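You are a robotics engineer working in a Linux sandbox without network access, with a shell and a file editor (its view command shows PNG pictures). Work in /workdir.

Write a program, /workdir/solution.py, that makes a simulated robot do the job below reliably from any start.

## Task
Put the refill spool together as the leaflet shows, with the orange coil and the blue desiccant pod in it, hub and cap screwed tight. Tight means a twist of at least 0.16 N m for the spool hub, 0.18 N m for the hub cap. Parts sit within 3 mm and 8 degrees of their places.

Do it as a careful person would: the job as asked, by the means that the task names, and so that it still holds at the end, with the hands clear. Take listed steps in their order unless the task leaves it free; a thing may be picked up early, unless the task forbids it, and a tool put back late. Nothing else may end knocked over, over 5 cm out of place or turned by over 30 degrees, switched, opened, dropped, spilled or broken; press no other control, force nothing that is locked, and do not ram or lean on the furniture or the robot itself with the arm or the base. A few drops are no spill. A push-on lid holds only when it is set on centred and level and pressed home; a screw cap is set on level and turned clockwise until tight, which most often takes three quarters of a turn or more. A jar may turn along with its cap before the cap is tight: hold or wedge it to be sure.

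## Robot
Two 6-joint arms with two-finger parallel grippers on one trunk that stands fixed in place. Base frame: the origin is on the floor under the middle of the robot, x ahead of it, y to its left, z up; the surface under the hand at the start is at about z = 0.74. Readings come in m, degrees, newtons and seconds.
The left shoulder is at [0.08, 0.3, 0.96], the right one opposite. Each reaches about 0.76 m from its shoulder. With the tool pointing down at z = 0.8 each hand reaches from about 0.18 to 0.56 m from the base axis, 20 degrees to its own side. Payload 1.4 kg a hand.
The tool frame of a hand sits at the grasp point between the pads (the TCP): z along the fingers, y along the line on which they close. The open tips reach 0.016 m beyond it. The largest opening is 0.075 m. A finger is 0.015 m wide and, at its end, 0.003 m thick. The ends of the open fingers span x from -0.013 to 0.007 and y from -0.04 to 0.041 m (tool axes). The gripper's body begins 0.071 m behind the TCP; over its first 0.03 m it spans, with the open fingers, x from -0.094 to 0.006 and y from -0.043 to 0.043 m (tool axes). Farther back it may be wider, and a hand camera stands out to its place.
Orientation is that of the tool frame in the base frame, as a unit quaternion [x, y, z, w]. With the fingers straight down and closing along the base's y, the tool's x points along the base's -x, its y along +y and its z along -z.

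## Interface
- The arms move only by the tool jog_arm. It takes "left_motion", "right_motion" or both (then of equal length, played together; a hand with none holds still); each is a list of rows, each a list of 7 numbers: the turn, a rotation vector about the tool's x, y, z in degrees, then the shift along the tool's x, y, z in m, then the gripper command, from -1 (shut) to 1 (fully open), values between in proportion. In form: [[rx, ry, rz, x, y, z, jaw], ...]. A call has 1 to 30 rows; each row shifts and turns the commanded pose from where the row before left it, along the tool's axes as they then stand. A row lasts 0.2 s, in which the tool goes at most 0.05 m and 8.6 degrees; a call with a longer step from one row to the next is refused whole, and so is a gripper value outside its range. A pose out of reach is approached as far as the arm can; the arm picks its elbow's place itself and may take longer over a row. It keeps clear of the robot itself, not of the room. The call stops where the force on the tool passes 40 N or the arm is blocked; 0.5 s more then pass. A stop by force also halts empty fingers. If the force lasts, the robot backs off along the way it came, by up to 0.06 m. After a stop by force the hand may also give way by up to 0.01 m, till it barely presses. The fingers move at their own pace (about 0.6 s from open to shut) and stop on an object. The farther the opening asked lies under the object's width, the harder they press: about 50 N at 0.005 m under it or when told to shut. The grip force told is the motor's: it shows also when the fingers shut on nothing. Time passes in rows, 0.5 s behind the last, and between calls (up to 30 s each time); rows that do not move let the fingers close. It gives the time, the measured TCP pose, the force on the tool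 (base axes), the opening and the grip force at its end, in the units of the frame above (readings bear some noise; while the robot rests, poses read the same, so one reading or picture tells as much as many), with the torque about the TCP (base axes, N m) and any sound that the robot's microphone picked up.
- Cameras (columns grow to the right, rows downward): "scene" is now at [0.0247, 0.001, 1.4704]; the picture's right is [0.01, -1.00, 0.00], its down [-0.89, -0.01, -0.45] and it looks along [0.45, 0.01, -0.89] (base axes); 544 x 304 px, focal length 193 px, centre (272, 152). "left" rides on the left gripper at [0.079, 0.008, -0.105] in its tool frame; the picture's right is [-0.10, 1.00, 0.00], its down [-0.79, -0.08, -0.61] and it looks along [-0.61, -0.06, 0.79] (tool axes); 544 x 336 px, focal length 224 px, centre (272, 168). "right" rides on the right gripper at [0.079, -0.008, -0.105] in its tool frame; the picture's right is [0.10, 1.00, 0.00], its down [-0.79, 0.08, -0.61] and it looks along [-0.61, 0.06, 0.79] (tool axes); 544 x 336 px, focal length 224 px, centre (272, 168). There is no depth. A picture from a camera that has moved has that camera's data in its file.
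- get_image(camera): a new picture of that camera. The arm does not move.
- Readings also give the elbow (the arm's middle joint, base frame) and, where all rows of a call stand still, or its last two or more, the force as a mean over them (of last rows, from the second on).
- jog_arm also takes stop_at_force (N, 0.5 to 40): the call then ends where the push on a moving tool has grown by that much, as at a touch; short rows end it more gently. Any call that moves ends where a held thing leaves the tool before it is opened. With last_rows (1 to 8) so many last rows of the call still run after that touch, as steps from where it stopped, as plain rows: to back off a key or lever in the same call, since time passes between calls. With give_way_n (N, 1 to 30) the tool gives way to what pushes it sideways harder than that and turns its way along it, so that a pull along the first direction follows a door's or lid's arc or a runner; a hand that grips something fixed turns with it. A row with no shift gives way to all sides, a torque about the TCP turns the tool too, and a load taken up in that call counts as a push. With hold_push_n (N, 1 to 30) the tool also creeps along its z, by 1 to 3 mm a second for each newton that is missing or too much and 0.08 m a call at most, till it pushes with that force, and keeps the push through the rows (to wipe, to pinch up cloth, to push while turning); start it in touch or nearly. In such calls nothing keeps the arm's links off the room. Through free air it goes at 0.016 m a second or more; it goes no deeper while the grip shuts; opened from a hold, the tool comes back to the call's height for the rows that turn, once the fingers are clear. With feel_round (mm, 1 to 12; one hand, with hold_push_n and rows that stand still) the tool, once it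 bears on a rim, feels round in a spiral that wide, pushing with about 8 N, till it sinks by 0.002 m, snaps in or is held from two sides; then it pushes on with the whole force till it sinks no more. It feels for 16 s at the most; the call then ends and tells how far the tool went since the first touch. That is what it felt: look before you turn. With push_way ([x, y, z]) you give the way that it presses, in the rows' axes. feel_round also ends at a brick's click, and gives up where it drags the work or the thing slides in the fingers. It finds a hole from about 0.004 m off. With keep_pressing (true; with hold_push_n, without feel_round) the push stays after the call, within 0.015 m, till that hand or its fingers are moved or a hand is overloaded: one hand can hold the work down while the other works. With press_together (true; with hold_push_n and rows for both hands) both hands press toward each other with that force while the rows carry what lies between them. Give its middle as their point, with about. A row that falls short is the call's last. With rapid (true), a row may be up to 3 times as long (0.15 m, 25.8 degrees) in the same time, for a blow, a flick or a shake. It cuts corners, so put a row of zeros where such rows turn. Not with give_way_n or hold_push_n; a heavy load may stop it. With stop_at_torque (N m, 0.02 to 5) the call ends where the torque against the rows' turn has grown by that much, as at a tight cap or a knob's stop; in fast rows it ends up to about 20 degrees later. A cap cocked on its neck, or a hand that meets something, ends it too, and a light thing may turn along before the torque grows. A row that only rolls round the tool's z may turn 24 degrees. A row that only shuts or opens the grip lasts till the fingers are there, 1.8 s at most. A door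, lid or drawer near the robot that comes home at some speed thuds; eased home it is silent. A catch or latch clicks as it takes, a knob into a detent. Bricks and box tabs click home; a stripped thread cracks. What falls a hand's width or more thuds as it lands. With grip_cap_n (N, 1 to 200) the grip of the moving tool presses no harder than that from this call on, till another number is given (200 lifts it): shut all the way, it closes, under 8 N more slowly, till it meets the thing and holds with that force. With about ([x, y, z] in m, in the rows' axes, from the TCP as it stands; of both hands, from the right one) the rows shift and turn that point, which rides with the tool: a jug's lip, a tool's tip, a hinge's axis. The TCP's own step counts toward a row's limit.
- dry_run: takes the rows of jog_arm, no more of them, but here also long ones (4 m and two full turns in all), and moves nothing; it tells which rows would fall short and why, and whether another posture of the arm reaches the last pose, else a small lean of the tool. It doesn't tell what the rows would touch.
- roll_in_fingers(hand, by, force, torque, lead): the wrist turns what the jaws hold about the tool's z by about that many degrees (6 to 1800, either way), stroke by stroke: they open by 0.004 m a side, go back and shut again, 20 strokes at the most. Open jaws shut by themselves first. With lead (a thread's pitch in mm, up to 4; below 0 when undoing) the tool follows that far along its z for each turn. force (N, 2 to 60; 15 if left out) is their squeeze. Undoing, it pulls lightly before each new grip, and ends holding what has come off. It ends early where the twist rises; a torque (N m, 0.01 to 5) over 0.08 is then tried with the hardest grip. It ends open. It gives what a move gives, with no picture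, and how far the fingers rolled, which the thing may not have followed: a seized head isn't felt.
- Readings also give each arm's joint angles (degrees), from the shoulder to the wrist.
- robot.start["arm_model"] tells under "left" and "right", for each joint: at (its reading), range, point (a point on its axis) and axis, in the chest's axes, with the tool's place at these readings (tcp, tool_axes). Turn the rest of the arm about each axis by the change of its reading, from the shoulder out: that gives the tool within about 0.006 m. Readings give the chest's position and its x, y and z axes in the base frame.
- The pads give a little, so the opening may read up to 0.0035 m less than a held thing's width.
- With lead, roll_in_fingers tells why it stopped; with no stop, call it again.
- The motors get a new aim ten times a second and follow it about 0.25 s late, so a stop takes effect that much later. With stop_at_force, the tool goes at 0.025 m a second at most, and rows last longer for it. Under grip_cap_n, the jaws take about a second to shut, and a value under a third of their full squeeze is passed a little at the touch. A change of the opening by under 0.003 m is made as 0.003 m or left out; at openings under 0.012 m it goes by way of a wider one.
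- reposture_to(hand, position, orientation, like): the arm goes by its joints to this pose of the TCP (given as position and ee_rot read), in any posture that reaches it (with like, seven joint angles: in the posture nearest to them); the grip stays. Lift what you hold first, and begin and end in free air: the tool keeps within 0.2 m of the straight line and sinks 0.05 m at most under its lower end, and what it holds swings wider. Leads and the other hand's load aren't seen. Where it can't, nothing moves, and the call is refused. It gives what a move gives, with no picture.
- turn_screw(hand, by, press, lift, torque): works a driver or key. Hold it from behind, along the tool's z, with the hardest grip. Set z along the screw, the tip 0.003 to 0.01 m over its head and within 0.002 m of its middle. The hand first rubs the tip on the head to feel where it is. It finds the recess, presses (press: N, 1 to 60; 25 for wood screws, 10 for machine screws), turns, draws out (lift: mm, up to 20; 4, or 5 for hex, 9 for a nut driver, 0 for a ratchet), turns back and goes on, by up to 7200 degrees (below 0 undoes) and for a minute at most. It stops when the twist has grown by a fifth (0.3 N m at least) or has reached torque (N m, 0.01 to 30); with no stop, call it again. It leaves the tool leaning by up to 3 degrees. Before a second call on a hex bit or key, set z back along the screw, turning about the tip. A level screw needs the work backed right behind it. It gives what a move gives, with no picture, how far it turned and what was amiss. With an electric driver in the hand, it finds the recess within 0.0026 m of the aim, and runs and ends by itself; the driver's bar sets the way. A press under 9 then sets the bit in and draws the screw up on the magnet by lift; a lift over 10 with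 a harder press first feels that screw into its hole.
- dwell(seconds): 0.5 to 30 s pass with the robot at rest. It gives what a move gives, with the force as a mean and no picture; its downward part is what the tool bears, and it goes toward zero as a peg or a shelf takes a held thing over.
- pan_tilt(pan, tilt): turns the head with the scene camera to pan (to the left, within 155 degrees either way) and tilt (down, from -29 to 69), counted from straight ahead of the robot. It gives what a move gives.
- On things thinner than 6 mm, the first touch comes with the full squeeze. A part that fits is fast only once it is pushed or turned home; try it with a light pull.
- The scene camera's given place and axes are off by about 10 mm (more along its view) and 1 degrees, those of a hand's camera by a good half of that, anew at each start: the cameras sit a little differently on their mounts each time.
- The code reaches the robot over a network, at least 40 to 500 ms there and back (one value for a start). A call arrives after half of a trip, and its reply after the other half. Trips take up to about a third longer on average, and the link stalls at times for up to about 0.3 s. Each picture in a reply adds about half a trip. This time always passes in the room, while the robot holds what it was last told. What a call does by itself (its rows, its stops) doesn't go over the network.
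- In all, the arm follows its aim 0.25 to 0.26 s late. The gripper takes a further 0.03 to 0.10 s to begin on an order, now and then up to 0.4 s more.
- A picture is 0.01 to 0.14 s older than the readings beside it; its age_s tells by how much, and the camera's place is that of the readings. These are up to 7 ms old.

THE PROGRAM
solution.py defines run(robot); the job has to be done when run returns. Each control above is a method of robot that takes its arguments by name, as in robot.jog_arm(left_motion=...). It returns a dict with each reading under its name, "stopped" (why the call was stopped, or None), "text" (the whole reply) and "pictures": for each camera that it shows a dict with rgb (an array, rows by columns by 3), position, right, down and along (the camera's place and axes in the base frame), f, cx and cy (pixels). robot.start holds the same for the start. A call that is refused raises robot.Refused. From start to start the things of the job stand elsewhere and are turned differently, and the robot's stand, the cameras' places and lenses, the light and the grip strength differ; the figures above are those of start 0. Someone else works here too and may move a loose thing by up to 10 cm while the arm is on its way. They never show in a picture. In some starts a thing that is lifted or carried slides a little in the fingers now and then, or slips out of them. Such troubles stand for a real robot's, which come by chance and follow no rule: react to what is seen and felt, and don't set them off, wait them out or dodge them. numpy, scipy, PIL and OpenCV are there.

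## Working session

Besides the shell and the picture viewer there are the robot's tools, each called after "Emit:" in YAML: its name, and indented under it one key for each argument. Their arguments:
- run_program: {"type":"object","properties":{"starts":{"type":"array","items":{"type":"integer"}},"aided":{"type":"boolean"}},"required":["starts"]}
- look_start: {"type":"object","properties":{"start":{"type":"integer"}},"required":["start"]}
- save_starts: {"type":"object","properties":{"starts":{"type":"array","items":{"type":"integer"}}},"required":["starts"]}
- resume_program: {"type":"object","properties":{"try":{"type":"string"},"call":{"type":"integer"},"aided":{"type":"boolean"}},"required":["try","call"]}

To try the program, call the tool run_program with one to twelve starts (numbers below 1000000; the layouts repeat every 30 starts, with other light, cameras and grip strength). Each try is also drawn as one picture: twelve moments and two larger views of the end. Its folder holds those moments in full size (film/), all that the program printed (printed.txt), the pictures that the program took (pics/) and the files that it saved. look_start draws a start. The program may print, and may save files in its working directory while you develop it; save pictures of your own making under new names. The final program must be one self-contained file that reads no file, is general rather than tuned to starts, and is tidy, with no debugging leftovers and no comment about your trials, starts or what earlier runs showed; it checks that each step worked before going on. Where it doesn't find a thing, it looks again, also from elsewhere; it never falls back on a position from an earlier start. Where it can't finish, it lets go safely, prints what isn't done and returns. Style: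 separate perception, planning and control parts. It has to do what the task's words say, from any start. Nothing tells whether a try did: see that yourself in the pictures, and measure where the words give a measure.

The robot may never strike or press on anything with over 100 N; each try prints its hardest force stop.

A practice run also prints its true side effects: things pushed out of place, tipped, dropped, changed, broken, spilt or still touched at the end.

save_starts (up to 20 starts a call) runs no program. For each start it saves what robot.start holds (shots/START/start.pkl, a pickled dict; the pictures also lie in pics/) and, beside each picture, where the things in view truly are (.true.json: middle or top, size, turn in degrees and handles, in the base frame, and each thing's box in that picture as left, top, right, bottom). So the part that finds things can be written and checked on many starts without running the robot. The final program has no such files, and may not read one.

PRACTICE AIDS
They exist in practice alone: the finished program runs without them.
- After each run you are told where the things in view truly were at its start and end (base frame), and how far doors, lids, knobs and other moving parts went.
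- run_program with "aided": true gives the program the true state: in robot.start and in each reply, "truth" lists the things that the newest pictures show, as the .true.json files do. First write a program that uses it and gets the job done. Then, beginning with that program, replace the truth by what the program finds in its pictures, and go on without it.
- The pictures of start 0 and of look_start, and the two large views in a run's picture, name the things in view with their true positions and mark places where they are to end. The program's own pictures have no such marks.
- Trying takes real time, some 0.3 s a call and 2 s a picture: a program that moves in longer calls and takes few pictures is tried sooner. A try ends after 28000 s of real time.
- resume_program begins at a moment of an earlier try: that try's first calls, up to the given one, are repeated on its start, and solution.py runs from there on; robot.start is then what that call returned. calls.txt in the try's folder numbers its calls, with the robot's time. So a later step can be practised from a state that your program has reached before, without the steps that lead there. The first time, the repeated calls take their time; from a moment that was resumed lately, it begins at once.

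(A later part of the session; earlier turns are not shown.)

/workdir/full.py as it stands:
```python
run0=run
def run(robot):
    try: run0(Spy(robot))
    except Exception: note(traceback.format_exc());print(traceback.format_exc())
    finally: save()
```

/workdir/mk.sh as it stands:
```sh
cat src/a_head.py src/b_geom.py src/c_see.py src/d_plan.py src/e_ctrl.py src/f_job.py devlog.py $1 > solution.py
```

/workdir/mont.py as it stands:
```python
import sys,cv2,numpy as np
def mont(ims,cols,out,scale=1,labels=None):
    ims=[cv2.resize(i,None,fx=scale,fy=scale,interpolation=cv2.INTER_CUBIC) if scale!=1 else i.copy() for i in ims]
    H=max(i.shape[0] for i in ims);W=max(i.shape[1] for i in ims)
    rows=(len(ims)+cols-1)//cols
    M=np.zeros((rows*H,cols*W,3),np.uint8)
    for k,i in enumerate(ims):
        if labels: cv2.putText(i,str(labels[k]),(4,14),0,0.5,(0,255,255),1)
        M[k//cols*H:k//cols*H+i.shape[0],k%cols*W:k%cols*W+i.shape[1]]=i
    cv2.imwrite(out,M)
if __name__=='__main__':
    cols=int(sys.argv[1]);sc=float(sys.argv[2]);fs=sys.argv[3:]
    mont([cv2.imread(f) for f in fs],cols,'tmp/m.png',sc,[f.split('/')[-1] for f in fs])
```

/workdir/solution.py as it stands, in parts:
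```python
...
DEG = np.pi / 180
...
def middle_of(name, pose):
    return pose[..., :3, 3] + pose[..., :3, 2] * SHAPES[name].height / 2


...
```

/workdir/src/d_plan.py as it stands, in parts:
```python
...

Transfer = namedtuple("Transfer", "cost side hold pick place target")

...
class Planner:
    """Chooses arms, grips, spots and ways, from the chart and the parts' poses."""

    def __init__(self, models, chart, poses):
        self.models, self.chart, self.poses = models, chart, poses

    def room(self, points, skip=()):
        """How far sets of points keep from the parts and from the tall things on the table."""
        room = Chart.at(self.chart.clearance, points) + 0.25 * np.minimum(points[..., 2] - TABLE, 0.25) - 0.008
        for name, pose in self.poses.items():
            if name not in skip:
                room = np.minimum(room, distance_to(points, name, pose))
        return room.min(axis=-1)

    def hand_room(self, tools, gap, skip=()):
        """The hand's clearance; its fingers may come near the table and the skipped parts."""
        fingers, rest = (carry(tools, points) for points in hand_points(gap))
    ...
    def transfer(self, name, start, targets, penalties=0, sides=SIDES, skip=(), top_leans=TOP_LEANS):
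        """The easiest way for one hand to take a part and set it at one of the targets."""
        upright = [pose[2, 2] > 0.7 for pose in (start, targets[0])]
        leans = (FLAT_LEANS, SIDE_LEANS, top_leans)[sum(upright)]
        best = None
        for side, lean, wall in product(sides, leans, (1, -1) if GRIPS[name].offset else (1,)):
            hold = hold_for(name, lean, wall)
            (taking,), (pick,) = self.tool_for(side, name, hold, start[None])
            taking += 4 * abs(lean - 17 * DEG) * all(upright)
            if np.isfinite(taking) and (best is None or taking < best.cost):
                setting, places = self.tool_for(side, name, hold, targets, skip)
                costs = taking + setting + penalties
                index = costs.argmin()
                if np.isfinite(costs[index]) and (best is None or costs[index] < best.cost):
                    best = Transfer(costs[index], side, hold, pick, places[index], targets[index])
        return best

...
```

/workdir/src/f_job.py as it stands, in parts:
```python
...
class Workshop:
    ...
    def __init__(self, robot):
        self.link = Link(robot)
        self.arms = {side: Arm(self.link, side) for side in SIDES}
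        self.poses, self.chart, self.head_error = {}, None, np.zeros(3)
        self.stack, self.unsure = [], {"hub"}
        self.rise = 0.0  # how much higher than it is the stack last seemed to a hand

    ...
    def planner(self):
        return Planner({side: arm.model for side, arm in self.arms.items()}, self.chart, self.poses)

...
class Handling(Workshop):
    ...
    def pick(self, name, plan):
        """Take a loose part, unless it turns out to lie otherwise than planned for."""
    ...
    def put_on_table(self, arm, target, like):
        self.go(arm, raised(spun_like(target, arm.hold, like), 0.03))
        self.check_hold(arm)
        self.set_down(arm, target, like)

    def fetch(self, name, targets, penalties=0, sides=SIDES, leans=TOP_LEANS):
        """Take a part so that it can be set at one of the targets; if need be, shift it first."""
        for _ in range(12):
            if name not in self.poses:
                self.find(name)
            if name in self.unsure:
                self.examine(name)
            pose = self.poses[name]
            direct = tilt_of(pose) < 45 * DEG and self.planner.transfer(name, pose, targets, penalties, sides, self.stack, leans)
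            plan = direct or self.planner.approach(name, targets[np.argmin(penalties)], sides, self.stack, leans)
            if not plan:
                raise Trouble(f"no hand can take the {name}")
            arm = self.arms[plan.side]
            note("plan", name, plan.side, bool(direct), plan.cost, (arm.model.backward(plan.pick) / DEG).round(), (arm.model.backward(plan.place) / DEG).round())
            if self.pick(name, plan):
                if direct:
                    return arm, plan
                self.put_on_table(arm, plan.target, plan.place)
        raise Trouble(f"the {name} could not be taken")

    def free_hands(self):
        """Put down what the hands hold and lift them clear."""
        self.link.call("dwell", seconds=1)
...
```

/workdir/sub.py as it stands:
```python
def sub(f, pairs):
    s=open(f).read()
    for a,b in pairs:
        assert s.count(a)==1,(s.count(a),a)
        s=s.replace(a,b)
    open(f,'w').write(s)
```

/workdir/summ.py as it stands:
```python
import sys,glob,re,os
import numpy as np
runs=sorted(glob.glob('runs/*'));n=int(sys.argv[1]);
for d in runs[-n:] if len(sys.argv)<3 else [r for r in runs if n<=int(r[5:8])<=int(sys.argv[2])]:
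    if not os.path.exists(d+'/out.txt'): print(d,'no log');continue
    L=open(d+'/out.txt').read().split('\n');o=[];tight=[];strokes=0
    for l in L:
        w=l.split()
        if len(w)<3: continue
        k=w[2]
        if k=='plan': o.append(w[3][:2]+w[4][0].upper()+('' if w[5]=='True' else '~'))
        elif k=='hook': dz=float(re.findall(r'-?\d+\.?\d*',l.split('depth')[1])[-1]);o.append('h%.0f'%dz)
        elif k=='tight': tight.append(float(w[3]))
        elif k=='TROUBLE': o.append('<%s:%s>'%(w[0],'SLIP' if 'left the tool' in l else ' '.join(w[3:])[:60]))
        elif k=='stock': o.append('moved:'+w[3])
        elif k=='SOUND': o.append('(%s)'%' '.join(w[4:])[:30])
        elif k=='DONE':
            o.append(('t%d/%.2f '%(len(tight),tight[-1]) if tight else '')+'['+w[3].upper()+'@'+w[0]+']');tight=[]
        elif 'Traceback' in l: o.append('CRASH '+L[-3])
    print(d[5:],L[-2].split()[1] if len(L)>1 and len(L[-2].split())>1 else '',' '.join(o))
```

```bash
cd /workdir && awk '$1>=85 && $1<=168' runs/039_start22/out.txt | cut -c1-200 | head -70
```

```text
85 161s sight base s1.00 n125 [ 3.5  0.3  1.1 -0.2 -0.2] at [463.5   0.4 749.6] err [ 9. -1.  2.] tilt 0
85 161s DUMP base
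85 161s DONE base base [454.   1. 748.] y152.0 t0 coil [372. 207. 757.] y-34.0 t0 hub [511. 203. 760.] y-153.0 t90 pod [ 391. -107.  765.] y-146.0 t0 flange [ 537. -216.  746.] y79.0 t0 cap [330.  12.
88 168s plan coil left True 0.1554 [-23.  27.  33. -72.   0.  -0.] [-41.  58. -26. -44.  -0.  -2.]
91 174s sight coil s0.92 n121 [-0.4 -1.2  0.8  0.1  0.1] at [379.1 207.1 757.8] err [7. 0. 1.] tilt 0
93 177s sight coil s0.93 n119 [-0.4 -0.1  0.2  0.  -0. ] at [378.7 206.9 758. ] err [ 7. -0.  1.] tilt 0
97 184s grip coil [-0.07  0.86 -0.87] 0.0386 35.1
99 186s hold coil  s0.88 n99 [ 0.7 -1.  -0.4  0.2 -0.5] at [376.9 207.1 786.2] err [7. 0. 1.] tilt 0
102 191s hold coil  s0.92 n107 [-4.5  0.1 -6.7 -0.3  5.4] at [458.1   7.8 785.2] err [ 8. -0.  1.] tilt 7
102 191s sight base s1.00 n64 [ 0.1 -0.6 -0.5 -0.1 -0. ] at [463.6  -0.2 749.1] err [10. -1.  1.] tilt 0
111 206s down coil [-2.6   0.37 -1.  ] [ 2.1  -1.55  5.75]
115 211s sight base s1.00 n40 [-1.1 -0.3 -0.3 -0.   0. ] at [462.4  -0.5 749.3] err [ 7. -1.  1.] tilt 0
115 211s sight coil SEAT s0.95 n124 [ 3.6 -2.3  4.5  1.6  2.2] at [466.7  -3.3 765.2] err [ 7. -1.  1.] tilt 3
118 214s sight base s0.98 n82 [ 1.3  1.7 -0.9 -0.   0. ] at [463.8   1.2 748.7] err [9. 0. 1.] tilt 0
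118 214s sight coil SEAT s0.96 n134 [ 3.3 -1.7  4.5  1.6  2.5] at [467.9  -1.1 765.2] err [8. 1. 1.] tilt 3
121 219s sight base s1.00 n86 [ 1.  -1.5 -0.7  0.  -0.1] at [464.7  -0.3 748.9] err [10. -1.  1.] tilt 0
121 219s sight coil SEAT s0.93 n136 [ 2.2 -0.8  5.1  1.4  2.2] at [467.6  -1.5 765.8] err [8. 0. 2.] tilt 3
124 224s sight base s0.98 n94 [-0.4 -0.1 -2.1 -0.  -0.1] at [464.3  -0.4 747.5] err [ 9. -1. -0.] tilt 0
124 224s sight coil SEAT s0.96 n133 [ 2.4 -0.9  4.9  2.   2.9] at [467.6  -1.9 765.5] err [8. 0. 2.] tilt 3
124 224s TROUBLE the coil does not sit in its place
130 238s sight base s1.00 n84 [-1.8 -0.7 -0.9  0.  -0. ] at [462.5  -1.2 748.7] err [ 7. -2.  1.] tilt 0
130 238s sight coil SEAT s0.95 n134 [ 3.2 -1.6  4.7  1.4  2.8] at [466.5  -3.2 765.3] err [ 7. -1.  1.] tilt 3
133 243s sight base s0.99 n84 [ 1.2 -0.2 -0.4  0.  -0. ] at [463.7  -1.4 749.2] err [ 9. -2.  1.] tilt 0
133 243s sight coil SEAT s0.94 n138 [ 2.2 -0.7  5.6  1.5  2.2] at [466.6  -2.6 766.2] err [ 7. -1.  2.] tilt 3
136 248s sight base s0.96 n92 [ 0.9  1.5 -2.  -0.  -0.1] at [464.6   0.1 747.6] err [10. -1. -0.] tilt 0
136 248s sight coil SEAT s0.97 n135 [ 2.4 -0.9  4.9  1.8  2.9] at [468.   -1.4 765.6] err [8. 1. 2.] tilt 3
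139 251s sight coil s0.96 n134 [ 4.3 -1.6  2.7  0.3  0.6] at [468.8  -2.2 763.4] err [ 9. -0. -1.] tilt 3
142 257s plan coil right True 2.149 [ 41.  57. -25. -46.  -0.   1.] [ 42.  57. -23. -48.  -1.   1.]
145 264s sight coil s0.96 n131 [-1.4  0.3  2.   0.7  0.7] at [467.6  -2.  765.4] err [ 8. -0.  1.] tilt 3
147 268s sight coil s0.95 n121 [-0.6  0.1  0.5  0.9  1.1] at [467.3  -2.2 766. ] err [ 7. -0.  2.] tilt 3
153 278s grip coil [ 0.83  0.31 -0.47] 0.0378 35.8
155 280s hold coil  s0.93 n104 [-1.3  0.2 -3.3 -3.  -0.6] at [462.4  -3.7 785. ] err [ 8. -1.  3.] tilt 1
158 283s hold coil  s0.94 n105 [ 0.1 -0.  -0.1 -0.1 -0.1] at [460.2  -5.2 785.3] err [ 8. -0.  2.] tilt 2
158 283s sight base s0.99 n69 [-0.6 -2.6  0.8  0.2  0. ] at [464.1  -2.5 750.4] err [10.  0.  2.] tilt 0
162 291s down coil [-0.2  -0.11 -0.35] [0.55 0.18 2.33]
166 296s sight base s1.00 n66 [0.9 0.6 0.3 0.1 0.1] at [465.   -1.9 749.9] err [10. -1.  2.] tilt 0
166 296s sight coil SEAT s0.96 n124 [-0.4 -0.4  2.5  0.2 -0.1] at [464.6  -2.5 763.2] err [ 9. -1.  2.] tilt 0
166 296s DUMP coil
166 296s DONE coil base [455.  -1. 748.] y152.0 t0 coil [456.  -1. 761.] y-60.0 t0 hub [511. 203. 760.] y-153.0 t90 pod [ 391. -107.  765.] y-146.0 t0 flange [ 537. -216.  746.] y79.0 t0 cap [330.  12
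```

```bash
cd /workdir/runs/039_start19 && ls | grep -E "v1(14|17|20|23|26)" ; cd /workdir; python3 mont.py 2 0.7 runs/039_start19/v117_sight_hub.jpg runs/039_start19/v120_sight_hub.jpg runs/039_start19/v123_sight_hub.jpg runs/039_start19/v126_sight_hub.jpg
```

```text
v114_sight_hub.jpg
v117_sight_hub.jpg
v120_sight_hub.jpg
v123_sight_hub.jpg
v126_sight_hub.jpg
```

View /workdir/tmp/m.png

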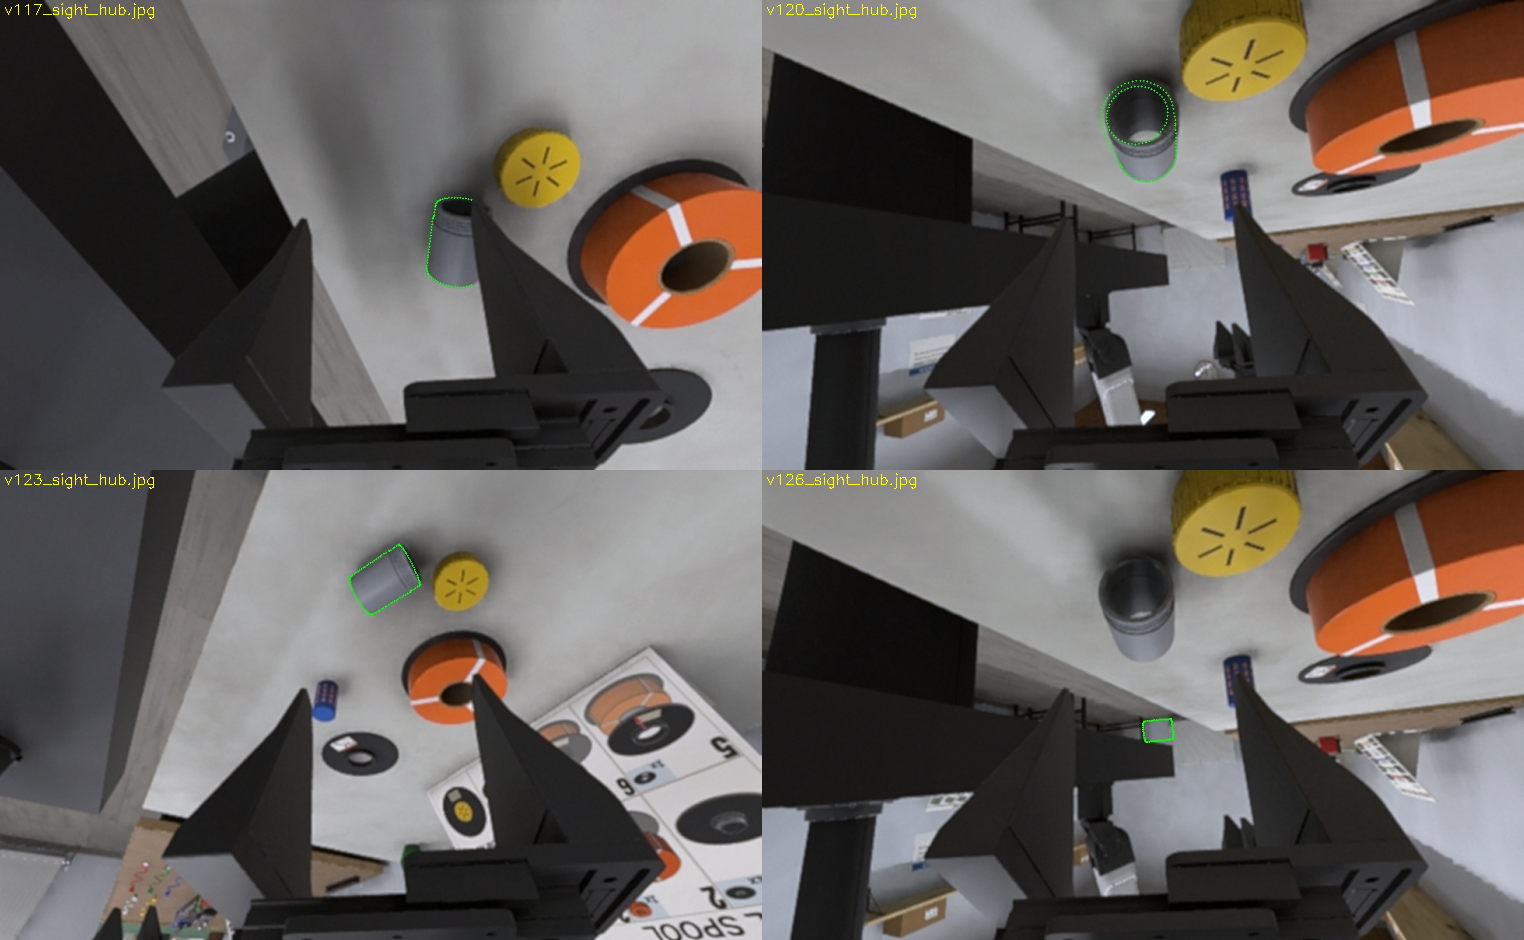

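```bash
cd /workdir && python3 - <<'E'
from sub import sub
sub('src/d_plan.py',[
('Transfer = namedtuple("Transfer", "cost side hold pick place target")','Transfer = namedtuple("Transfer", "cost side lean hold pick place target")'),
('''    """Chooses arms, grips, spots and ways, from the chart and the parts' poses."""

    def __init__(self, models, chart, poses):
        self.models, self.chart, self.poses = models, chart, poses
''','''    """Chooses arms, grips, spots and ways, from the chart and the parts' poses.

    Grips like those of transfers that have just been given up cost more.
    """

    def __init__(self, models, chart, poses, given_up=()):
        self.models, self.chart, self.poses, self.given_up = models, chart, poses, given_up
'''),
('''            taking += 4 * abs(lean - 17 * DEG) * all(upright)
''','''            taking += 4 * abs(lean - 17 * DEG) * all(upright)
            taking += 2 * sum(plan.side == side and abs(plan.lean - lean) < 12 * DEG for plan in self.given_up)
'''),
('best = Transfer(costs[index], side, hold, pick, places[index], targets[index])','best = Transfer(costs[index], side, lean, hold, pick, places[index], targets[index])'),
])
sub('src/f_job.py',[
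('''        self.stack, self.unsure = [], {"hub"}
''','''        self.stack, self.unsure, self.given_up = [], {"hub"}, []
'''),
('''return Planner({side: arm.model for side, arm in self.arms.items()}, self.chart, self.poses)''','''return Planner({side: arm.model for side, arm in self.arms.items()}, self.chart, self.poses, self.given_up)'''),
('''            if self.pick(name, plan):
                if direct:
                    return arm, plan
                self.put_on_table(arm, plan.target, plan.place)
''','''            if self.pick(name, plan):
                self.given_up.clear()
                if direct:
                    return arm, plan
                self.put_on_table(arm, plan.target, plan.place)
            elif np.linalg.norm(middle_of(name, self.poses[name]) - middle_of(name, pose)) < 0.02:
                self.given_up.append(plan)
'''),
])
E
sh mk.sh full.py; python3 -c "import ast;ast.parse(open('solution.py').read())"
```

```text
(no output)
```

Emit:
run_program:
  starts: [19,24,26,27,29,31,35,37,38,43,44,49]
  aided: true

```text
start 19: the program ran to its end; ended at 325 s after 166 calls; force stops 0; side effects: none; picture: runs/040_start19/film.png
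truly, at the start (base frame, m): spool base middle [0.508, -0.076, 0.748], turned 3.0 degrees; filament coil middle [0.472, 0.25, 0.757], turned 30.0 degrees; desiccant pod middle [0.344, -0.15, 0.765], turned -90.0 degrees; top flange middle [0.468, -0.261, 0.746], turned -110.0 degrees; spool hub middle [0.285, 0.094, 0.76], turned -14.0 degrees; hub cap middle [0.375, 0.055, 0.75], turned -51.0 degrees
truly, at the end (base frame, m): spool base middle [0.463, -0.037, 0.748], turned 13.0 degrees; filament coil middle [0.464, -0.038, 0.761], turned -11.0 degrees; desiccant pod middle [0.344, -0.15, 0.765], turned -90.0 degrees; top flange middle [0.468, -0.261, 0.746], turned -110.0 degrees; spool hub middle [0.285, 0.094, 0.76], turned -14.0 degrees; hub cap middle [0.375, 0.055, 0.75], turned -51.0 degrees
Not fitted: hub, pod, flange, cap; no hand can take the hub.

start 24: the program ran to its end; ended at 967 s after 532 calls; force stops 0; side effects: none; picture: runs/040_start24/film.png
truly, at the start (base frame, m): spool base middle [0.558, 0.106, 0.748], turned 135.0 degrees; filament coil middle [0.615, 0.382, 0.757], turned -68.0 degrees; desiccant pod middle [0.535, -0.055, 0.765], turned 27.0 degrees; top flange middle [0.532, -0.185, 0.746], turned 172.0 degrees; spool hub middle [0.404, 0.208, 0.76], turned -15.0 degrees; hub cap middle [0.399, -0.199, 0.75], turned 152.0 degrees
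truly, at the end (base frame, m): spool base middle [0.451, 0.032, 0.748], turned 116.0 degrees; filament coil middle [0.451, 0.032, 0.761], turned -116.0 degrees; desiccant pod middle [0.451, 0.032, 0.782], turned 4.0 degrees; top flange middle [0.451, 0.032, 0.784], turned -175.0 degrees; spool hub middle [0.451, 0.032, 0.775], turned 149.0 degrees; hub cap middle [0.451, 0.032, 0.8], turned 145.0 degrees
The spool is put together, with hub and cap screwed tight.

start 26: the program ran to its end; ended at 849 s after 480 calls; force stops 0; side effects: none; picture: runs/040_start26/film.png
truly, at the start (base frame, m): spool base middle [0.502, -0.041, 0.748], turned 110.0 degrees; filament coil middle [0.339, 0.017, 0.757], turned -90.0 degrees; desiccant pod middle [0.325, -0.474, 0.765], turned 151.0 degrees; top flange middle [0.433, -0.34, 0.746], turned -111.0 degrees; spool hub middle [0.338, -0.166, 0.76], turned -3.0 degrees; hub cap middle [0.548, -0.202, 0.75], turned 130.0 degrees
truly, at the end (base frame, m): spool base middle [0.491, -0.042, 0.748], turned 102.0 degrees; filament coil middle [0.49, -0.043, 0.761], turned -117.0 degrees; top flange middle [0.49, -0.042, 0.784], turned -73.0 degrees; spool hub middle [0.491, -0.042, 0.775], turned -156.0 degrees; hub cap middle [0.491, -0.042, 0.8], turned 132.0 degrees
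The spool is put together, with hub and cap screwed tight.

start 27: the program ran to its end; ended at 968 s after 511 calls; force stops 0; side effects: none; picture: runs/040_start27/film.png
truly, at the start (base frame, m): spool base middle [0.526, -0.034, 0.748], turned -2.0 degrees; filament coil middle [0.382, 0.328, 0.757], turned -141.0 degrees; desiccant pod middle [0.384, -0.12, 0.765], turned -19.0 degrees; top flange middle [0.436, -0.274, 0.746], turned -39.0 degrees; spool hub middle [0.397, 0.182, 0.76], turned 91.0 degrees; hub cap middle [0.314, 0.008, 0.75], turned -50.0 degrees; spool leaflet middle [0.713, 0.038, 0.873], turned -90.0 degrees
truly, at the end (base frame, m): spool base middle [0.419, 0.04, 0.748], turned 20.0 degrees; filament coil middle [0.419, 0.04, 0.761], turned 170.0 degrees; top flange middle [0.419, 0.04, 0.784], turned -2.0 degrees; hub cap middle [0.419, 0.04, 0.8], turned 23.0 degrees
The spool is put together, with hub and cap screwed tight.

start 29: the program ran to its end; ended at 888 s after 487 calls; force stops 0; side effects: none; picture: runs/040_start29/film.png
truly, at the start (base frame, m): spool base middle [0.457, -0.135, 0.748], turned -159.0 degrees; filament coil middle [0.521, 0.082, 0.757], turned 133.0 degrees; desiccant pod middle [0.613, -0.058, 0.765], turned 107.0 degrees; top flange middle [0.613, -0.402, 0.746], turned 33.0 degrees; spool hub middle [0.372, 0.049, 0.76], turned -88.0 degrees; hub cap middle [0.393, -0.465, 0.75], turned 140.0 degrees
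truly, at the end (base frame, m): spool base middle [0.462, -0.139, 0.748], turned -165.0 degrees; filament coil middle [0.461, -0.139, 0.761], turned 112.0 degrees; desiccant pod middle [0.462, -0.141, 0.782], turned 131.0 degrees; top flange middle [0.462, -0.139, 0.784], turned 60.0 degrees; spool hub middle [0.462, -0.139, 0.775], turned -80.0 degrees; hub cap middle [0.462, -0.139, 0.8], turned 168.0 degrees
The spool is put together, with hub and cap screwed tight.

start 31: the program ran to its end; ended at 892 s after 482 calls; force stops 0; side effects: none; picture: runs/040_start31/film.png
truly, at the start (base frame, m): spool base middle [0.336, 0.128, 0.748], turned 176.0 degrees; filament coil middle [0.497, 0.165, 0.757], turned -78.0 degrees; desiccant pod middle [0.41, -0.136, 0.765], turned -91.0 degrees; top flange middle [0.436, -0.269, 0.746], turned -23.0 degrees; spool hub middle [0.335, 0.283, 0.76], turned -92.0 degrees; hub cap middle [0.311, -0.12, 0.75], turned 58.0 degrees; spool leaflet middle [0.688, -0.061, 0.873], turned -93.0 degrees
truly, at the end (base frame, m): spool base middle [0.374, 0.0, 0.748], turned 152.0 degrees; desiccant pod middle [0.374, 0.0, 0.782], turned -74.0 degrees; top flange middle [0.373, 0.0, 0.784], turned 14.0 degrees; spool hub middle [0.374, 0.0, 0.775], turned 114.0 degrees; hub cap middle [0.374, 0.0, 0.8], turned 15.0 degrees
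The spool is put together, with hub and cap screwed tight.

start 35: the program ran to its end; ended at 1002 s after 498 calls; force stops 0; side effects: none; picture: runs/040_start35/film.png
truly, at the start (base frame, m): spool base middle [0.446, -0.135, 0.748], turned 64.0 degrees; filament coil middle [0.343, 0.08, 0.757], turned 110.0 degrees; desiccant pod middle [0.567, -0.157, 0.765], turned 95.0 degrees; top flange middle [0.48, -0.324, 0.746], turned -2.0 degrees; spool hub middle [0.522, 0.196, 0.76], turned 147.0 degrees; hub cap middle [0.295, -0.258, 0.75], turned -75.0 degrees
truly, at the end (base frame, m): spool base middle [0.365, -0.077, 0.748], turned 67.0 degrees; filament coil middle [0.365, -0.077, 0.761], turned 83.0 degrees; desiccant pod middle [0.365, -0.077, 0.782], turned 127.0 degrees; top flange middle [0.365, -0.077, 0.784], turned 35.0 degrees; spool hub middle [0.365, -0.077, 0.775], turned 33.0 degrees; hub cap middle [0.365, -0.077, 0.8], turned -125.0 degrees
The spool is put together, with hub and cap screwed tight.

start 37: the program ran to its end; ended at 902 s after 389 calls; force stops 0; side effects: none; picture: runs/040_start37/film.png
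truly, at the start (base frame, m): spool base middle [0.509, -0.065, 0.748], turned 38.0 degrees; filament coil middle [0.54, 0.208, 0.757], turned -51.0 degrees; desiccant pod middle [0.439, -0.191, 0.765], turned -163.0 degrees; top flange middle [0.423, -0.315, 0.746], turned 73.0 degrees; spool hub middle [0.385, 0.082, 0.76], turned 55.0 degrees; hub cap middle [0.366, -0.046, 0.75], turned 114.0 degrees; spool leaflet middle [0.743, -0.135, 0.873], turned -90.0 degrees
truly, at the end (base frame, m): spool base middle [0.565, -0.041, 0.748], turned 33.0 degrees; filament coil middle [0.565, -0.042, 0.761], turned -72.0 degrees; desiccant pod middle [0.407, -0.041, 0.754], turned 26.0 degrees; top flange middle [0.423, -0.315, 0.746], turned 73.0 degrees; spool hub middle [0.565, -0.041, 0.775], turned 114.0 degrees; hub cap middle [0.366, -0.047, 0.75], turned 114.0 degrees
Not fitted: pod, flange, cap; no hand can take the pod.

start 38: the program ran to its end; ended at 934 s after 493 calls; force stops 0; side effects: none; picture: runs/040_start38/film.png
truly, at the start (base frame, m): spool base middle [0.31, -0.01, 0.748], turned 97.0 degrees; filament coil middle [0.493, 0.02, 0.757], turned -31.0 degrees; desiccant pod middle [0.375, -0.15, 0.765], turned 54.0 degrees; top flange middle [0.528, -0.233, 0.746], turned 77.0 degrees; spool hub middle [0.368, 0.231, 0.76], turned -74.0 degrees; hub cap middle [0.338, -0.226, 0.75], turned 55.0 degrees
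truly, at the end (base frame, m): spool base middle [0.365, 0.079, 0.748], turned 110.0 degrees; filament coil middle [0.365, 0.079, 0.761], turned -28.0 degrees; desiccant pod middle [0.366, 0.08, 0.782], turned 99.0 degrees; top flange middle [0.365, 0.079, 0.784], turned 124.0 degrees; spool hub middle [0.365, 0.079, 0.775], turned 142.0 degrees; hub cap middle [0.365, 0.079, 0.8], turned 42.0 degrees
The spool is put together, with hub and cap screwed tight.

start 43: the program ran to its end; ended at 949 s after 494 calls; force stops 0; side effects: none; picture: runs/040_start43/film.png
truly, at the start (base frame, m): spool base middle [0.513, -0.211, 0.748], turned -66.0 degrees; filament coil middle [0.511, 0.032, 0.757], turned -92.0 degrees; desiccant pod middle [0.377, -0.401, 0.765], turned -166.0 degrees; top flange middle [0.549, -0.403, 0.746], turned -89.0 degrees; spool hub middle [0.392, -0.026, 0.76], turned -124.0 degrees; hub cap middle [0.374, -0.142, 0.75], turned 65.0 degrees
truly, at the end (base frame, m): spool base middle [0.376, 0.081, 0.748], turned -31.0 degrees; filament coil middle [0.376, 0.081, 0.761], turned -98.0 degrees; desiccant pod middle [0.375, 0.082, 0.782], turned -98.0 degrees; top flange middle [0.376, 0.081, 0.784], turned -31.0 degrees; spool hub middle [0.376, 0.081, 0.775], turned -65.0 degrees; hub cap middle [0.376, 0.081, 0.8], turned 77.0 degrees
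The spool is put together, with hub and cap screwed tight.

start 44: the program ran to its end; ended at 1131 s after 524 calls; force stops 0; side effects: none; picture: runs/040_start44/film.png
truly, at the start (base frame, m): spool base middle [0.52, 0.052, 0.748], turned -92.0 degrees; filament coil middle [0.51, 0.318, 0.757], turned 6.0 degrees; desiccant pod middle [0.425, -0.058, 0.765], turned 132.0 degrees; top flange middle [0.458, -0.186, 0.746], turned -89.0 degrees; spool hub middle [0.365, 0.2, 0.76], turned -177.0 degrees; hub cap middle [0.633, -0.322, 0.75], turned -37.0 degrees
truly, at the end (base frame, m): spool base middle [0.405, 0.081, 0.748], turned -100.0 degrees; filament coil middle [0.405, 0.082, 0.761], turned -42.0 degrees; desiccant pod middle [0.405, 0.08, 0.782], turned 137.0 degrees; top flange middle [0.405, 0.082, 0.784], turned -62.0 degrees; spool hub middle [0.405, 0.081, 0.775], turned 60.0 degrees; hub cap middle [0.405, 0.081, 0.8], turned -2.0 degrees
The spool is put together, with hub and cap screwed tight.

start 49: the program ran to its end; ended at 331 s after 164 calls; force stops 0; side effects: none; picture: runs/040_start49/film.png
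truly, at the start (base frame, m): spool base middle [0.508, -0.076, 0.748], turned 3.0 degrees; filament coil middle [0.472, 0.25, 0.757], turned 30.0 degrees; desiccant pod middle [0.344, -0.15, 0.765], turned -90.0 degrees; top flange middle [0.468, -0.261, 0.746], turned -110.0 degrees; spool hub middle [0.285, 0.094, 0.76], turned -14.0 degrees; hub cap middle [0.375, 0.055, 0.75], turned -51.0 degrees; spool leaflet middle [0.727, -0.076, 0.873], turned -87.0 degrees
truly, at the end (base frame, m): spool base middle [0.462, -0.037, 0.748], turned 13.0 degrees; filament coil middle [0.462, -0.038, 0.761], turned -2.0 degrees; desiccant pod middle [0.344, -0.15, 0.765], turned -90.0 degrees; top flange middle [0.468, -0.261, 0.746], turned -110.0 degrees; spool hub middle [0.285, 0.094, 0.76], turned -14.0 degrees; hub cap middle [0.375, 0.055, 0.75], turned -51.0 degrees
Not fitted: hub, pod, flange, cap; no hand can take the hub.
```

```bash
cd /workdir && python3 summ.py 12 | cut -c1-420; cat off.py; awk '$1>=108' runs/040_start19/out.txt | cut -c1-170 | head -20
```

```text
040_start19 323s baR [BASE@84] coL [COIL@110] <119:no hand can take the hub> <130:no hand can take the hub> <137:no hand can take the hub> <144:no hand can take the hub> <151:no hand can take the hub> <158:no hand can take the hub> <165:no hand can take the hub>
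040_start24 958s baL [BASE@83] coL [COIL@111] huL~ huL~ huL h1 h12 t4/0.49 [HUB@306] poR poL h14 [POD@337] flR h12 [FLANGE@377] caR h7 t3/0.46 [CAP@529]
040_start26 841s [BASE@62] coR [COIL@94] huR~ huR~ huR h11 t6/0.51 [HUB@278] poR poR h12 [POD@311] flR h13 [FLANGE@345] caR h7 t4/0.40 [CAP@477]
040_start27 959s baR [BASE@83] coL [COIL@104] huL~ huL h12 t5/0.43 [HUB@265] poR poL h12 [POD@299] flR h13 [FLANGE@339] caL h7 t25/0.31 [CAP@508]
040_start29 880s [BASE@62] coL [COIL@99] huR~ huR h12 t5/0.40 [HUB@278] poR poR h13 [POD@312] flR h12 [FLANGE@351] caR h7 t3/0.42 [CAP@484]
040_start31 884s baR [BASE@86] coL [COIL@111] huL~ huL h10 t3/0.50 [HUB@264] poR h11 [POD@300] flR h11 [FLANGE@334] caL caR h7 t3/0.41 [CAP@479]
040_start35 993s baR [BASE@85] coR [COIL@106] huL~ huL h10 t1/0.45 [HUB@264] poR poR h0 h0 h13 [POD@326] flR h12 [FLANGE@362] caR h7 t2/0.40 [CAP@495]
040_start37 898s [BASE@61] coL coL [COIL@96] huL~ huR h9 t4/0.46 [HUB@270] poR h54 <314:the pod does not sit in its place> <350:no hand can take the pod> <360:no hand can take the pod> <367:no hand can take the pod> <374:no hand can take the pod> <381:no hand can take the pod> <388:no hand can take the pod>
040_start38 925s baL [BASE@84] coL [COIL@110] huL~ huL~ huL h11 t5/0.48 [HUB@285] poR poR h12 [POD@321] flR h11 [FLANGE@355] caR h6 t3/0.44 [CAP@490]
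040_start43 940s baR [BASE@81] coL [COIL@113] huR~ huR h11 t2/0.50 [HUB@280] poR poR h10 [POD@314] flR h11 [FLANGE@352] caR h6 t4/0.37 [CAP@491]
040_start44 1120s baL [BASE@85] coL [COIL@113] huL~ huL~ huL h14 t4/0.42 [HUB@299] poR poL h12 [POD@338] flR h9 [FLANGE@381] caR caR h7 t4/0.36 [CAP@521]
040_start49 328s baR [BASE@85] coL [COIL@108] <117:no hand can take the hub> <128:no hand can take the hub> <135:no hand can take the hub> <142:no hand can take the hub> <149:no hand can take the hub> <156:no hand can take the hub> <163:no hand can take the hub>
# offline harness: logged hand pictures with calibrated arms and truth
import pickle,glob,os,sys,re
for f in 'a_head b_geom c_see d_plan e_ctrl f_job'.split(): exec(open('/workdir/src/%s.py'%f).read())
from mont import mont
np.set_printoptions(precision=2,suppress=True,linewidth=220)
SHORT={'spool base':'base','filament coil':'coil','desiccant pod':'pod','top flange':'flange','spool hub':'hub','hub cap':'cap'}
def back(x):
    if isinstance(x,dict): return {k:back(v) for k,v in x.items()}
    if isinstance(x,tuple) and len(x)==3 and isinstance(x[0],str) and x[0]=='OBJ':
        o=object.__new__(globals()[x[1]]);o.__dict__.update(back(x[2]));return o
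    return x
class Run:
    def __init__(s,d,dump='base'):
        s.d=d='/workdir/runs/'+d;s.L=pickle.load(open(d+'/log.pkl','rb'));s.w=back(pickle.load(open(dump if '/' in dump else d+'/%s.pkl'%dump,'rb')))
        s.out=open(d+'/out.txt').read().split('\n')
    def view(s,n):
        name,kw,r=s.L[n];side=kw['camera'];p=r['pictures'][side]
        if side=='scene': return View(p,shifted(given_pose(p),s.w['head_error']))
        a=s.w['arms'][side];q=a['kinematics'].backward(given_pose(p)@inverse(a['given_mount']))
        gap=[x[2][side+'_finger_gap'] for x in s.L[:n+1] if side+'_finger_gap' in x[2]][-1]
        return hand_view(p,a['model'].forward(q),a['mount'],gap)
    def truth(s,n):
        T={}
        for x in s.L[:n+1]:
            for t in x[2].get('truth') or []: T[SHORT.get(t['name'],t['name'])]=t
        return T
    def images(s): return [n for n,x in enumerate(s.L) if x[0]=='get_image']
def show(v,items=(),others={},scale=2,crop=None):
    im=cv2.resize(np.clip(v.rgb[...,::-1]*170,0,255).astype(np.uint8),None,fx=scale,fy=scale,interpolation=cv2.INTER_CUBIC)
    for name,pose in items:
        pts,px,nr,ch=silhouette(v,name,pose,{k:p for k,p in others.items() if k!=name})
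        if not len(px): continue
        off,con=find_edges(v.layers,px,nr,ch,2)
        for p,o,c in zip(px,off,con): cv2.circle(im,tuple(((p+.5)*scale).astype(int)),1,(0,255,0) if c>.25 and abs(o)<1 else (0,255,255) if c>.25 else (0,0,255),-1)
    if crop:
        c=(v.project(middle_of(*items[0])[None])[0]*scale).astype(int);im=cv2.copyMakeBorder(im,crop,crop,crop,crop,0)[max(c[1],0):c[1]+2*crop,max(c[0],0):c[0]+2*crop]
    return im
110 205s sight base s1.00 n62 [ 0.7 -3.1 -0.3 -0.  -0. ] at [463.4 -38.4 749.8] err [ 0. -1.  2.] tilt 0
110 205s sight coil SEAT s0.97 n124 [ 0.   0.2  2.   0.1 -0.1] at [463.4 -38.3 762.7] err [-1. -0.  2.] tilt 0
110 205s DUMP coil
110 205s DONE coil base [463. -37. 748.] y13.0 t0 coil [464. -38. 761.] y-11.0 t0 hub [285.  94. 760.] y-14.0 t90 pod [ 344. -150.  765.] y-90.0 t0 flange [ 468. -261.  7
116 219s sight hub s0.92 n110 [-22.    9.5  19.7  14.3  55.5] at [283.2  93.1 759.7] err [-2. -1. -0.] tilt 90
119 224s sight hub s0.83 n96 [ 52.  -11.5   3.   -1.    0.4] at [282.8  94.6 763. ] err [-2.  1.  3.] tilt 90
119 224s marks [np.float32(0.001413263), np.float32(0.028317504)]
119 224s TROUBLE no hand can take the hub
127 245s sight hub s0.94 n112 [ 0.5 -0.6 -2.7 -1.1  0. ] at [283.2  93.4 760.3] err [-2. -1.  0.] tilt 90
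130 252s TROUBLE no hand can take the hub
134 260s sight hub s0.94 n112 [ 0.2 -0.7 -0.5  0.2 -0. ] at [283.4  92.9 759.8] err [-2. -1. -0.] tilt 90
137 266s TROUBLE no hand can take the hub
141 274s sight hub s0.94 n111 [ 0.1  0.2 -0.5 -0.5  0. ] at [283.4  92.9 759.2] err [-2. -1. -1.] tilt 90
144 280s TROUBLE no hand can take the hub
148 288s sight hub s0.94 n111 [ 0.4 -0.2 -0.7  0.1  0. ] at [283.8  92.7 758.5] err [-1. -1. -1.] tilt 90
151 294s TROUBLE no hand can take the hub
155 302s sight hub s0.97 n114 [ 0.1  0.3  0.1  0.1 -0. ] at [283.9  93.1 758.6] err [-1. -1. -1.] tilt 90
158 308s TROUBLE no hand can take the hub
162 316s sight hub s0.94 n112 [-0.1 -0.3 -0.1 -0.4  0. ] at [283.7  92.6 758.5] err [-1. -1. -2.] tilt 90
165 323s TROUBLE no hand can take the hub
```

```bash
cd /workdir && grep -v " run \| tight " runs/040_start37/out.txt | awk '$1>=100' | cut -c1-190 | grep -v "sight base\|sight coil" | head -90
```

```text
102 237s sight hub s0.81 n94 [-15.9 -18.5  21.4 -46.6  33.3] at [387.1  79.8 761.4] err [ 2. -2.  1.] tilt 90
105 244s sight hub s0.82 n94 [-0.2  2.6  0.7  0.2  0.2] at [386.8  82.4 762.1] err [2. 0. 2.] tilt 90
105 244s marks [np.float32(0.045418724), np.float32(0.001823043)]
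105 244s plan hub left False 1.475 [-14.  60.  -8. -34. -35.  60.] [ -31.   27.   52. -129.   -6.   -8.]
108 254s sight hub s0.85 n99 [ 0.9 -0.6 -0.8  0.2  0.1] at [387.6  81.9 761.4] err [ 3. -0.  1.] tilt 90
110 257s sight hub s0.81 n95 [-0.4 -0.3  0.3  0.  -0.1] at [387.2  81.6 761.7] err [ 2. -0.  2.] tilt 90
116 270s grip hub [-0.2  -0.64 -1.76] 0.0397 55.3
118 273s hold hub  s0.96 n64 [ 0.2  0.3  1.  -0.3 -1.5] at [388.9  82.1 791.1] err [2. 1. 2.] tilt 90
122 283s hold hub  s0.97 n65 [-0.1 -0.1  0.   0.2  0.4] at [399.8  79.3 799. ] err [ 2. -1.  2.] tilt 2
124 289s down hub [ 0.08 -0.68 -1.41] [ 3.7  -1.89  2.98]
127 295s plan hub right True 0.2649 [ 49.  52. -18. -55.   1.   2.] [ 28.  51. -18. -54.   1.   3.]
132 310s sight hub s0.93 n142 [ 5.3  0.4 -1.4 -0.4  0.3] at [405.4  80.6 765.6] err [ 4.  1. -1.] tilt 0
134 314s sight hub s0.92 n141 [ 0.3 -0.7  0.9 -0.2  0.4] at [405.9  80.  766.5] err [ 5. -0. -1.] tilt 0
140 326s grip hub [-1.22 -0.7  -1.51] 0.0394 55.1
142 329s hold hub  s0.87 n103 [-0.8 -0.6  1.2 -0.2 -0. ] at [405.7  77.7 792.3] err [ 5. -0.  0.] tilt 0
145 334s hold hub  s0.64 n75 [-1.4  0.   0.9  0.1  0.2] at [510.  -70.2 820.6] err [ 3. -1.  1.] tilt 0
158 368s hook hub 1 [ 0.85  0.84 -1.4 ] [-1.09 -0.11 -1.97] depth [-0.22  0.27  9.04]
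159 371s in hub 14.0986
173 401s sight hub s0.80 n94 [-2.6  3.1 -0.4 -0.2 -0.1] at [508.1 -65.4 777.3] err [ 0. -0. -2.] tilt 0
179 413s grip hub [0.4  1.5  1.37] 0.0394 55.5
198 456s sight hub s0.78 n89 [-1.4  3.2 -0.5 -0.2 -0.2] at [508.6 -66.3 776.8] err [ 1. -1. -1.] tilt 0
204 468s grip hub [-0.7  -0.7  -0.23] 0.039 55.7
223 510s sight hub s0.79 n89 [-1.   2.  -2.  -0.2 -0.2] at [509.5 -65.8 775.7] err [ 0. -1. -0.] tilt 0
225 515s grip hub [-0.29  0.56  0.73] 0.0394 54.5
244 558s sight hub s0.81 n92 [-1.9  5.1 -3.7 -0.2 -0. ] at [509.7 -66.3 774. ] err [-0. -1. -1.] tilt 0
250 569s grip hub [-1.09 -0.02  0.89] 0.0394 55.0
270 602s sight hub SEAT s0.89 n100 [-0.1  0.5 -0.1 -0.8  0.8] at [513.4 -65.3 774.9] err [ 3. -1. -0.] tilt 0
270 602s DUMP hub
270 602s DONE hub base [510. -64. 748.] y35.0 t0 coil [510. -65. 761.] y-70.0 t0 hub [510. -64. 775.] y116.0 t0 pod [ 439. -191.  765.] y-163.0 t0 flange [ 423. -315.  746.] y73.0 t0 cap [36
273 610s plan pod right True 0.2751 [ 16.  30.  21. -71.  -2.  -4.] [ 28.  50. -19. -52.   1.   3.]
276 617s sight pod s0.94 n76 [-5.3  4.4 -0.2 -0.1  0. ] at [ 441.5 -192.6  764.8] err [ 3. -2. -0.] tilt 0
278 621s sight pod s0.99 n84 [-0.6 -0.5  0.7 -0.1 -0. ] at [ 440.9 -193.   765.5] err [ 2. -2.  1.] tilt 0
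281 629s grip pod [-0.77 -0.54 -0.82] 0.0278 14.6
283 631s hold pod FAR s0.87 n55 [  4.    1.1  -2.9   0.6 -11.5] at [ 441.  -192.   790.8] err [ 1. -2. -3.] tilt 0
286 639s hold pod  none
286 639s sight hub s0.47 n18 [ 1.8  0.6  0.   0.  -0. ] at [515.  -65.1 775. ] err [ 5. -1.  0.] tilt 0
300 689s hook pod 1 [41.15 28.65 36.04] [41.07 29.03 37.68] depth [43.12 24.08 53.79]
301 694s in pod 13.769
305 700s sight hub s0.25 n18 [-8.2 -2.  -0.6  0.  -0. ] at [504.1 -66.1 774.4] err [-61. -25.  -1.] tilt 0
308 707s sight hub s0.28 n21 [-10.3  -1.2  -1.1   0.   -0. ] at [502.  -65.4 773.9] err [-63. -24.  -1.] tilt 0
308 707s sight hub s0.78 n46 [ 3.7  2.2 -0.2  0.1  0.1] at [571.2 -44.  774.8] err [ 6. -3. -0.] tilt 0
308 707s overlap 0.0
311 712s sight hub s0.81 n48 [ 2.2  1.6 -0.8  0.   0.1] at [573.4 -42.4 774.2] err [ 8. -1. -1.] tilt 0
311 712s overlap 0.0
314 719s sight hub s0.79 n56 [-3.4 -1.  -0.5 -0.  -0. ] at [570.  -43.4 774.5] err [ 5. -2. -1.] tilt 0
314 719s overlap 0.0
314 719s TROUBLE the pod does not sit in its place
320 736s sight hub s0.83 n67 [ 0.   0.2 -0.2 -0.1  0.1] at [570.1 -43.1 774.8] err [ 5. -2. -0.] tilt 0
320 736s overlap 0.0
323 742s sight hub s0.75 n57 [ 2.1  1.3 -0.2 -0.1  0.1] at [572.2 -41.8 774.8] err [ 7. -1. -0.] tilt 0
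323 742s overlap 0.0
326 749s sight hub s0.89 n62 [-1.7 -0.7 -1.6 -0.  -0. ] at [570.4 -42.6 773.4] err [ 5. -2. -2.] tilt 0
326 749s overlap 0.0
329 754s sight pod s0.47 n16 [ 0.3 -0.2  2.5  0.1 -0.7] at [568.9 -44.2 784.5] err [162.  -3.  30.] tilt 90
329 754s sight pod none
335 770s sight pod s0.49 n17 [ 1.3 -0.6  0.9  0.   0.2] at [570.3 -44.6 782.9] err [163.  -4.  29.] tilt 90
335 770s sight pod none
338 775s sight pod s0.37 n13 [ 2.3 -2.7 -1.2 -1.4  0. ] at [571.1 -46.1 780.8] err [164.  -5.  27.] tilt 90
338 775s sight pod none
341 780s sight pod s0.29 n11 [ 1.7  1.7  3.8 -1.2  0.9] at [571.  -41.8 785.8] err [164.  -1.  32.] tilt 90
341 780s sight pod s0.96 n76 [-148.3  -21.7   -2.   -51.4  -25.4] at [409.6 -43.2 755.1] err [ 3. -2.  1.] tilt 90
347 796s sight pod s0.93 n100 [-1.7 -0.4  2.9  0.4 -0.1] at [407.7 -43.7 757.9] err [ 1. -3.  4.] tilt 90
350 801s sight pod s0.97 n105 [-0.6 -0.2  0.1 -1.3 -0.3] at [407.6 -43.7 757.9] err [ 1. -3.  4.] tilt 90
350 801s marks [np.float32(116.221504), np.float32(1739.1903)]
350 801s TROUBLE no hand can take the pod
357 822s sight pod s0.87 n75 [ 0.4 -0.1 -0.2  0.1  0.1] at [408.  -43.7 757.7] err [ 1. -3.  4.] tilt 90
360 829s TROUBLE no hand can take the pod
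364 839s sight pod s0.86 n74 [ 0.5 -0.1 -0.5 -0.   0.1] at [408.5 -43.8 757.3] err [ 2. -3.  3.] tilt 90
367 846s TROUBLE no hand can take the pod
371 856s sight pod s0.88 n76 [-0.1  0.4 -0.4 -0.3  0.1] at [408.3 -43.5 756.9] err [ 1. -2.  3.] tilt 90
374 864s TROUBLE no hand can take the pod
378 874s sight pod s0.92 n77 [-0.3  0.2 -0.2  0.2  0.1] at [408.1 -43.3 756.8] err [ 1. -2.  3.] tilt 90
381 881s TROUBLE no hand can take the pod
385 891s sight pod s0.89 n76 [ 0.1 -0.2 -0.1  0.   0.1] at [408.2 -43.5 756.8] err [ 1. -3.  3.] tilt 90
388 898s TROUBLE no hand can take the pod
```

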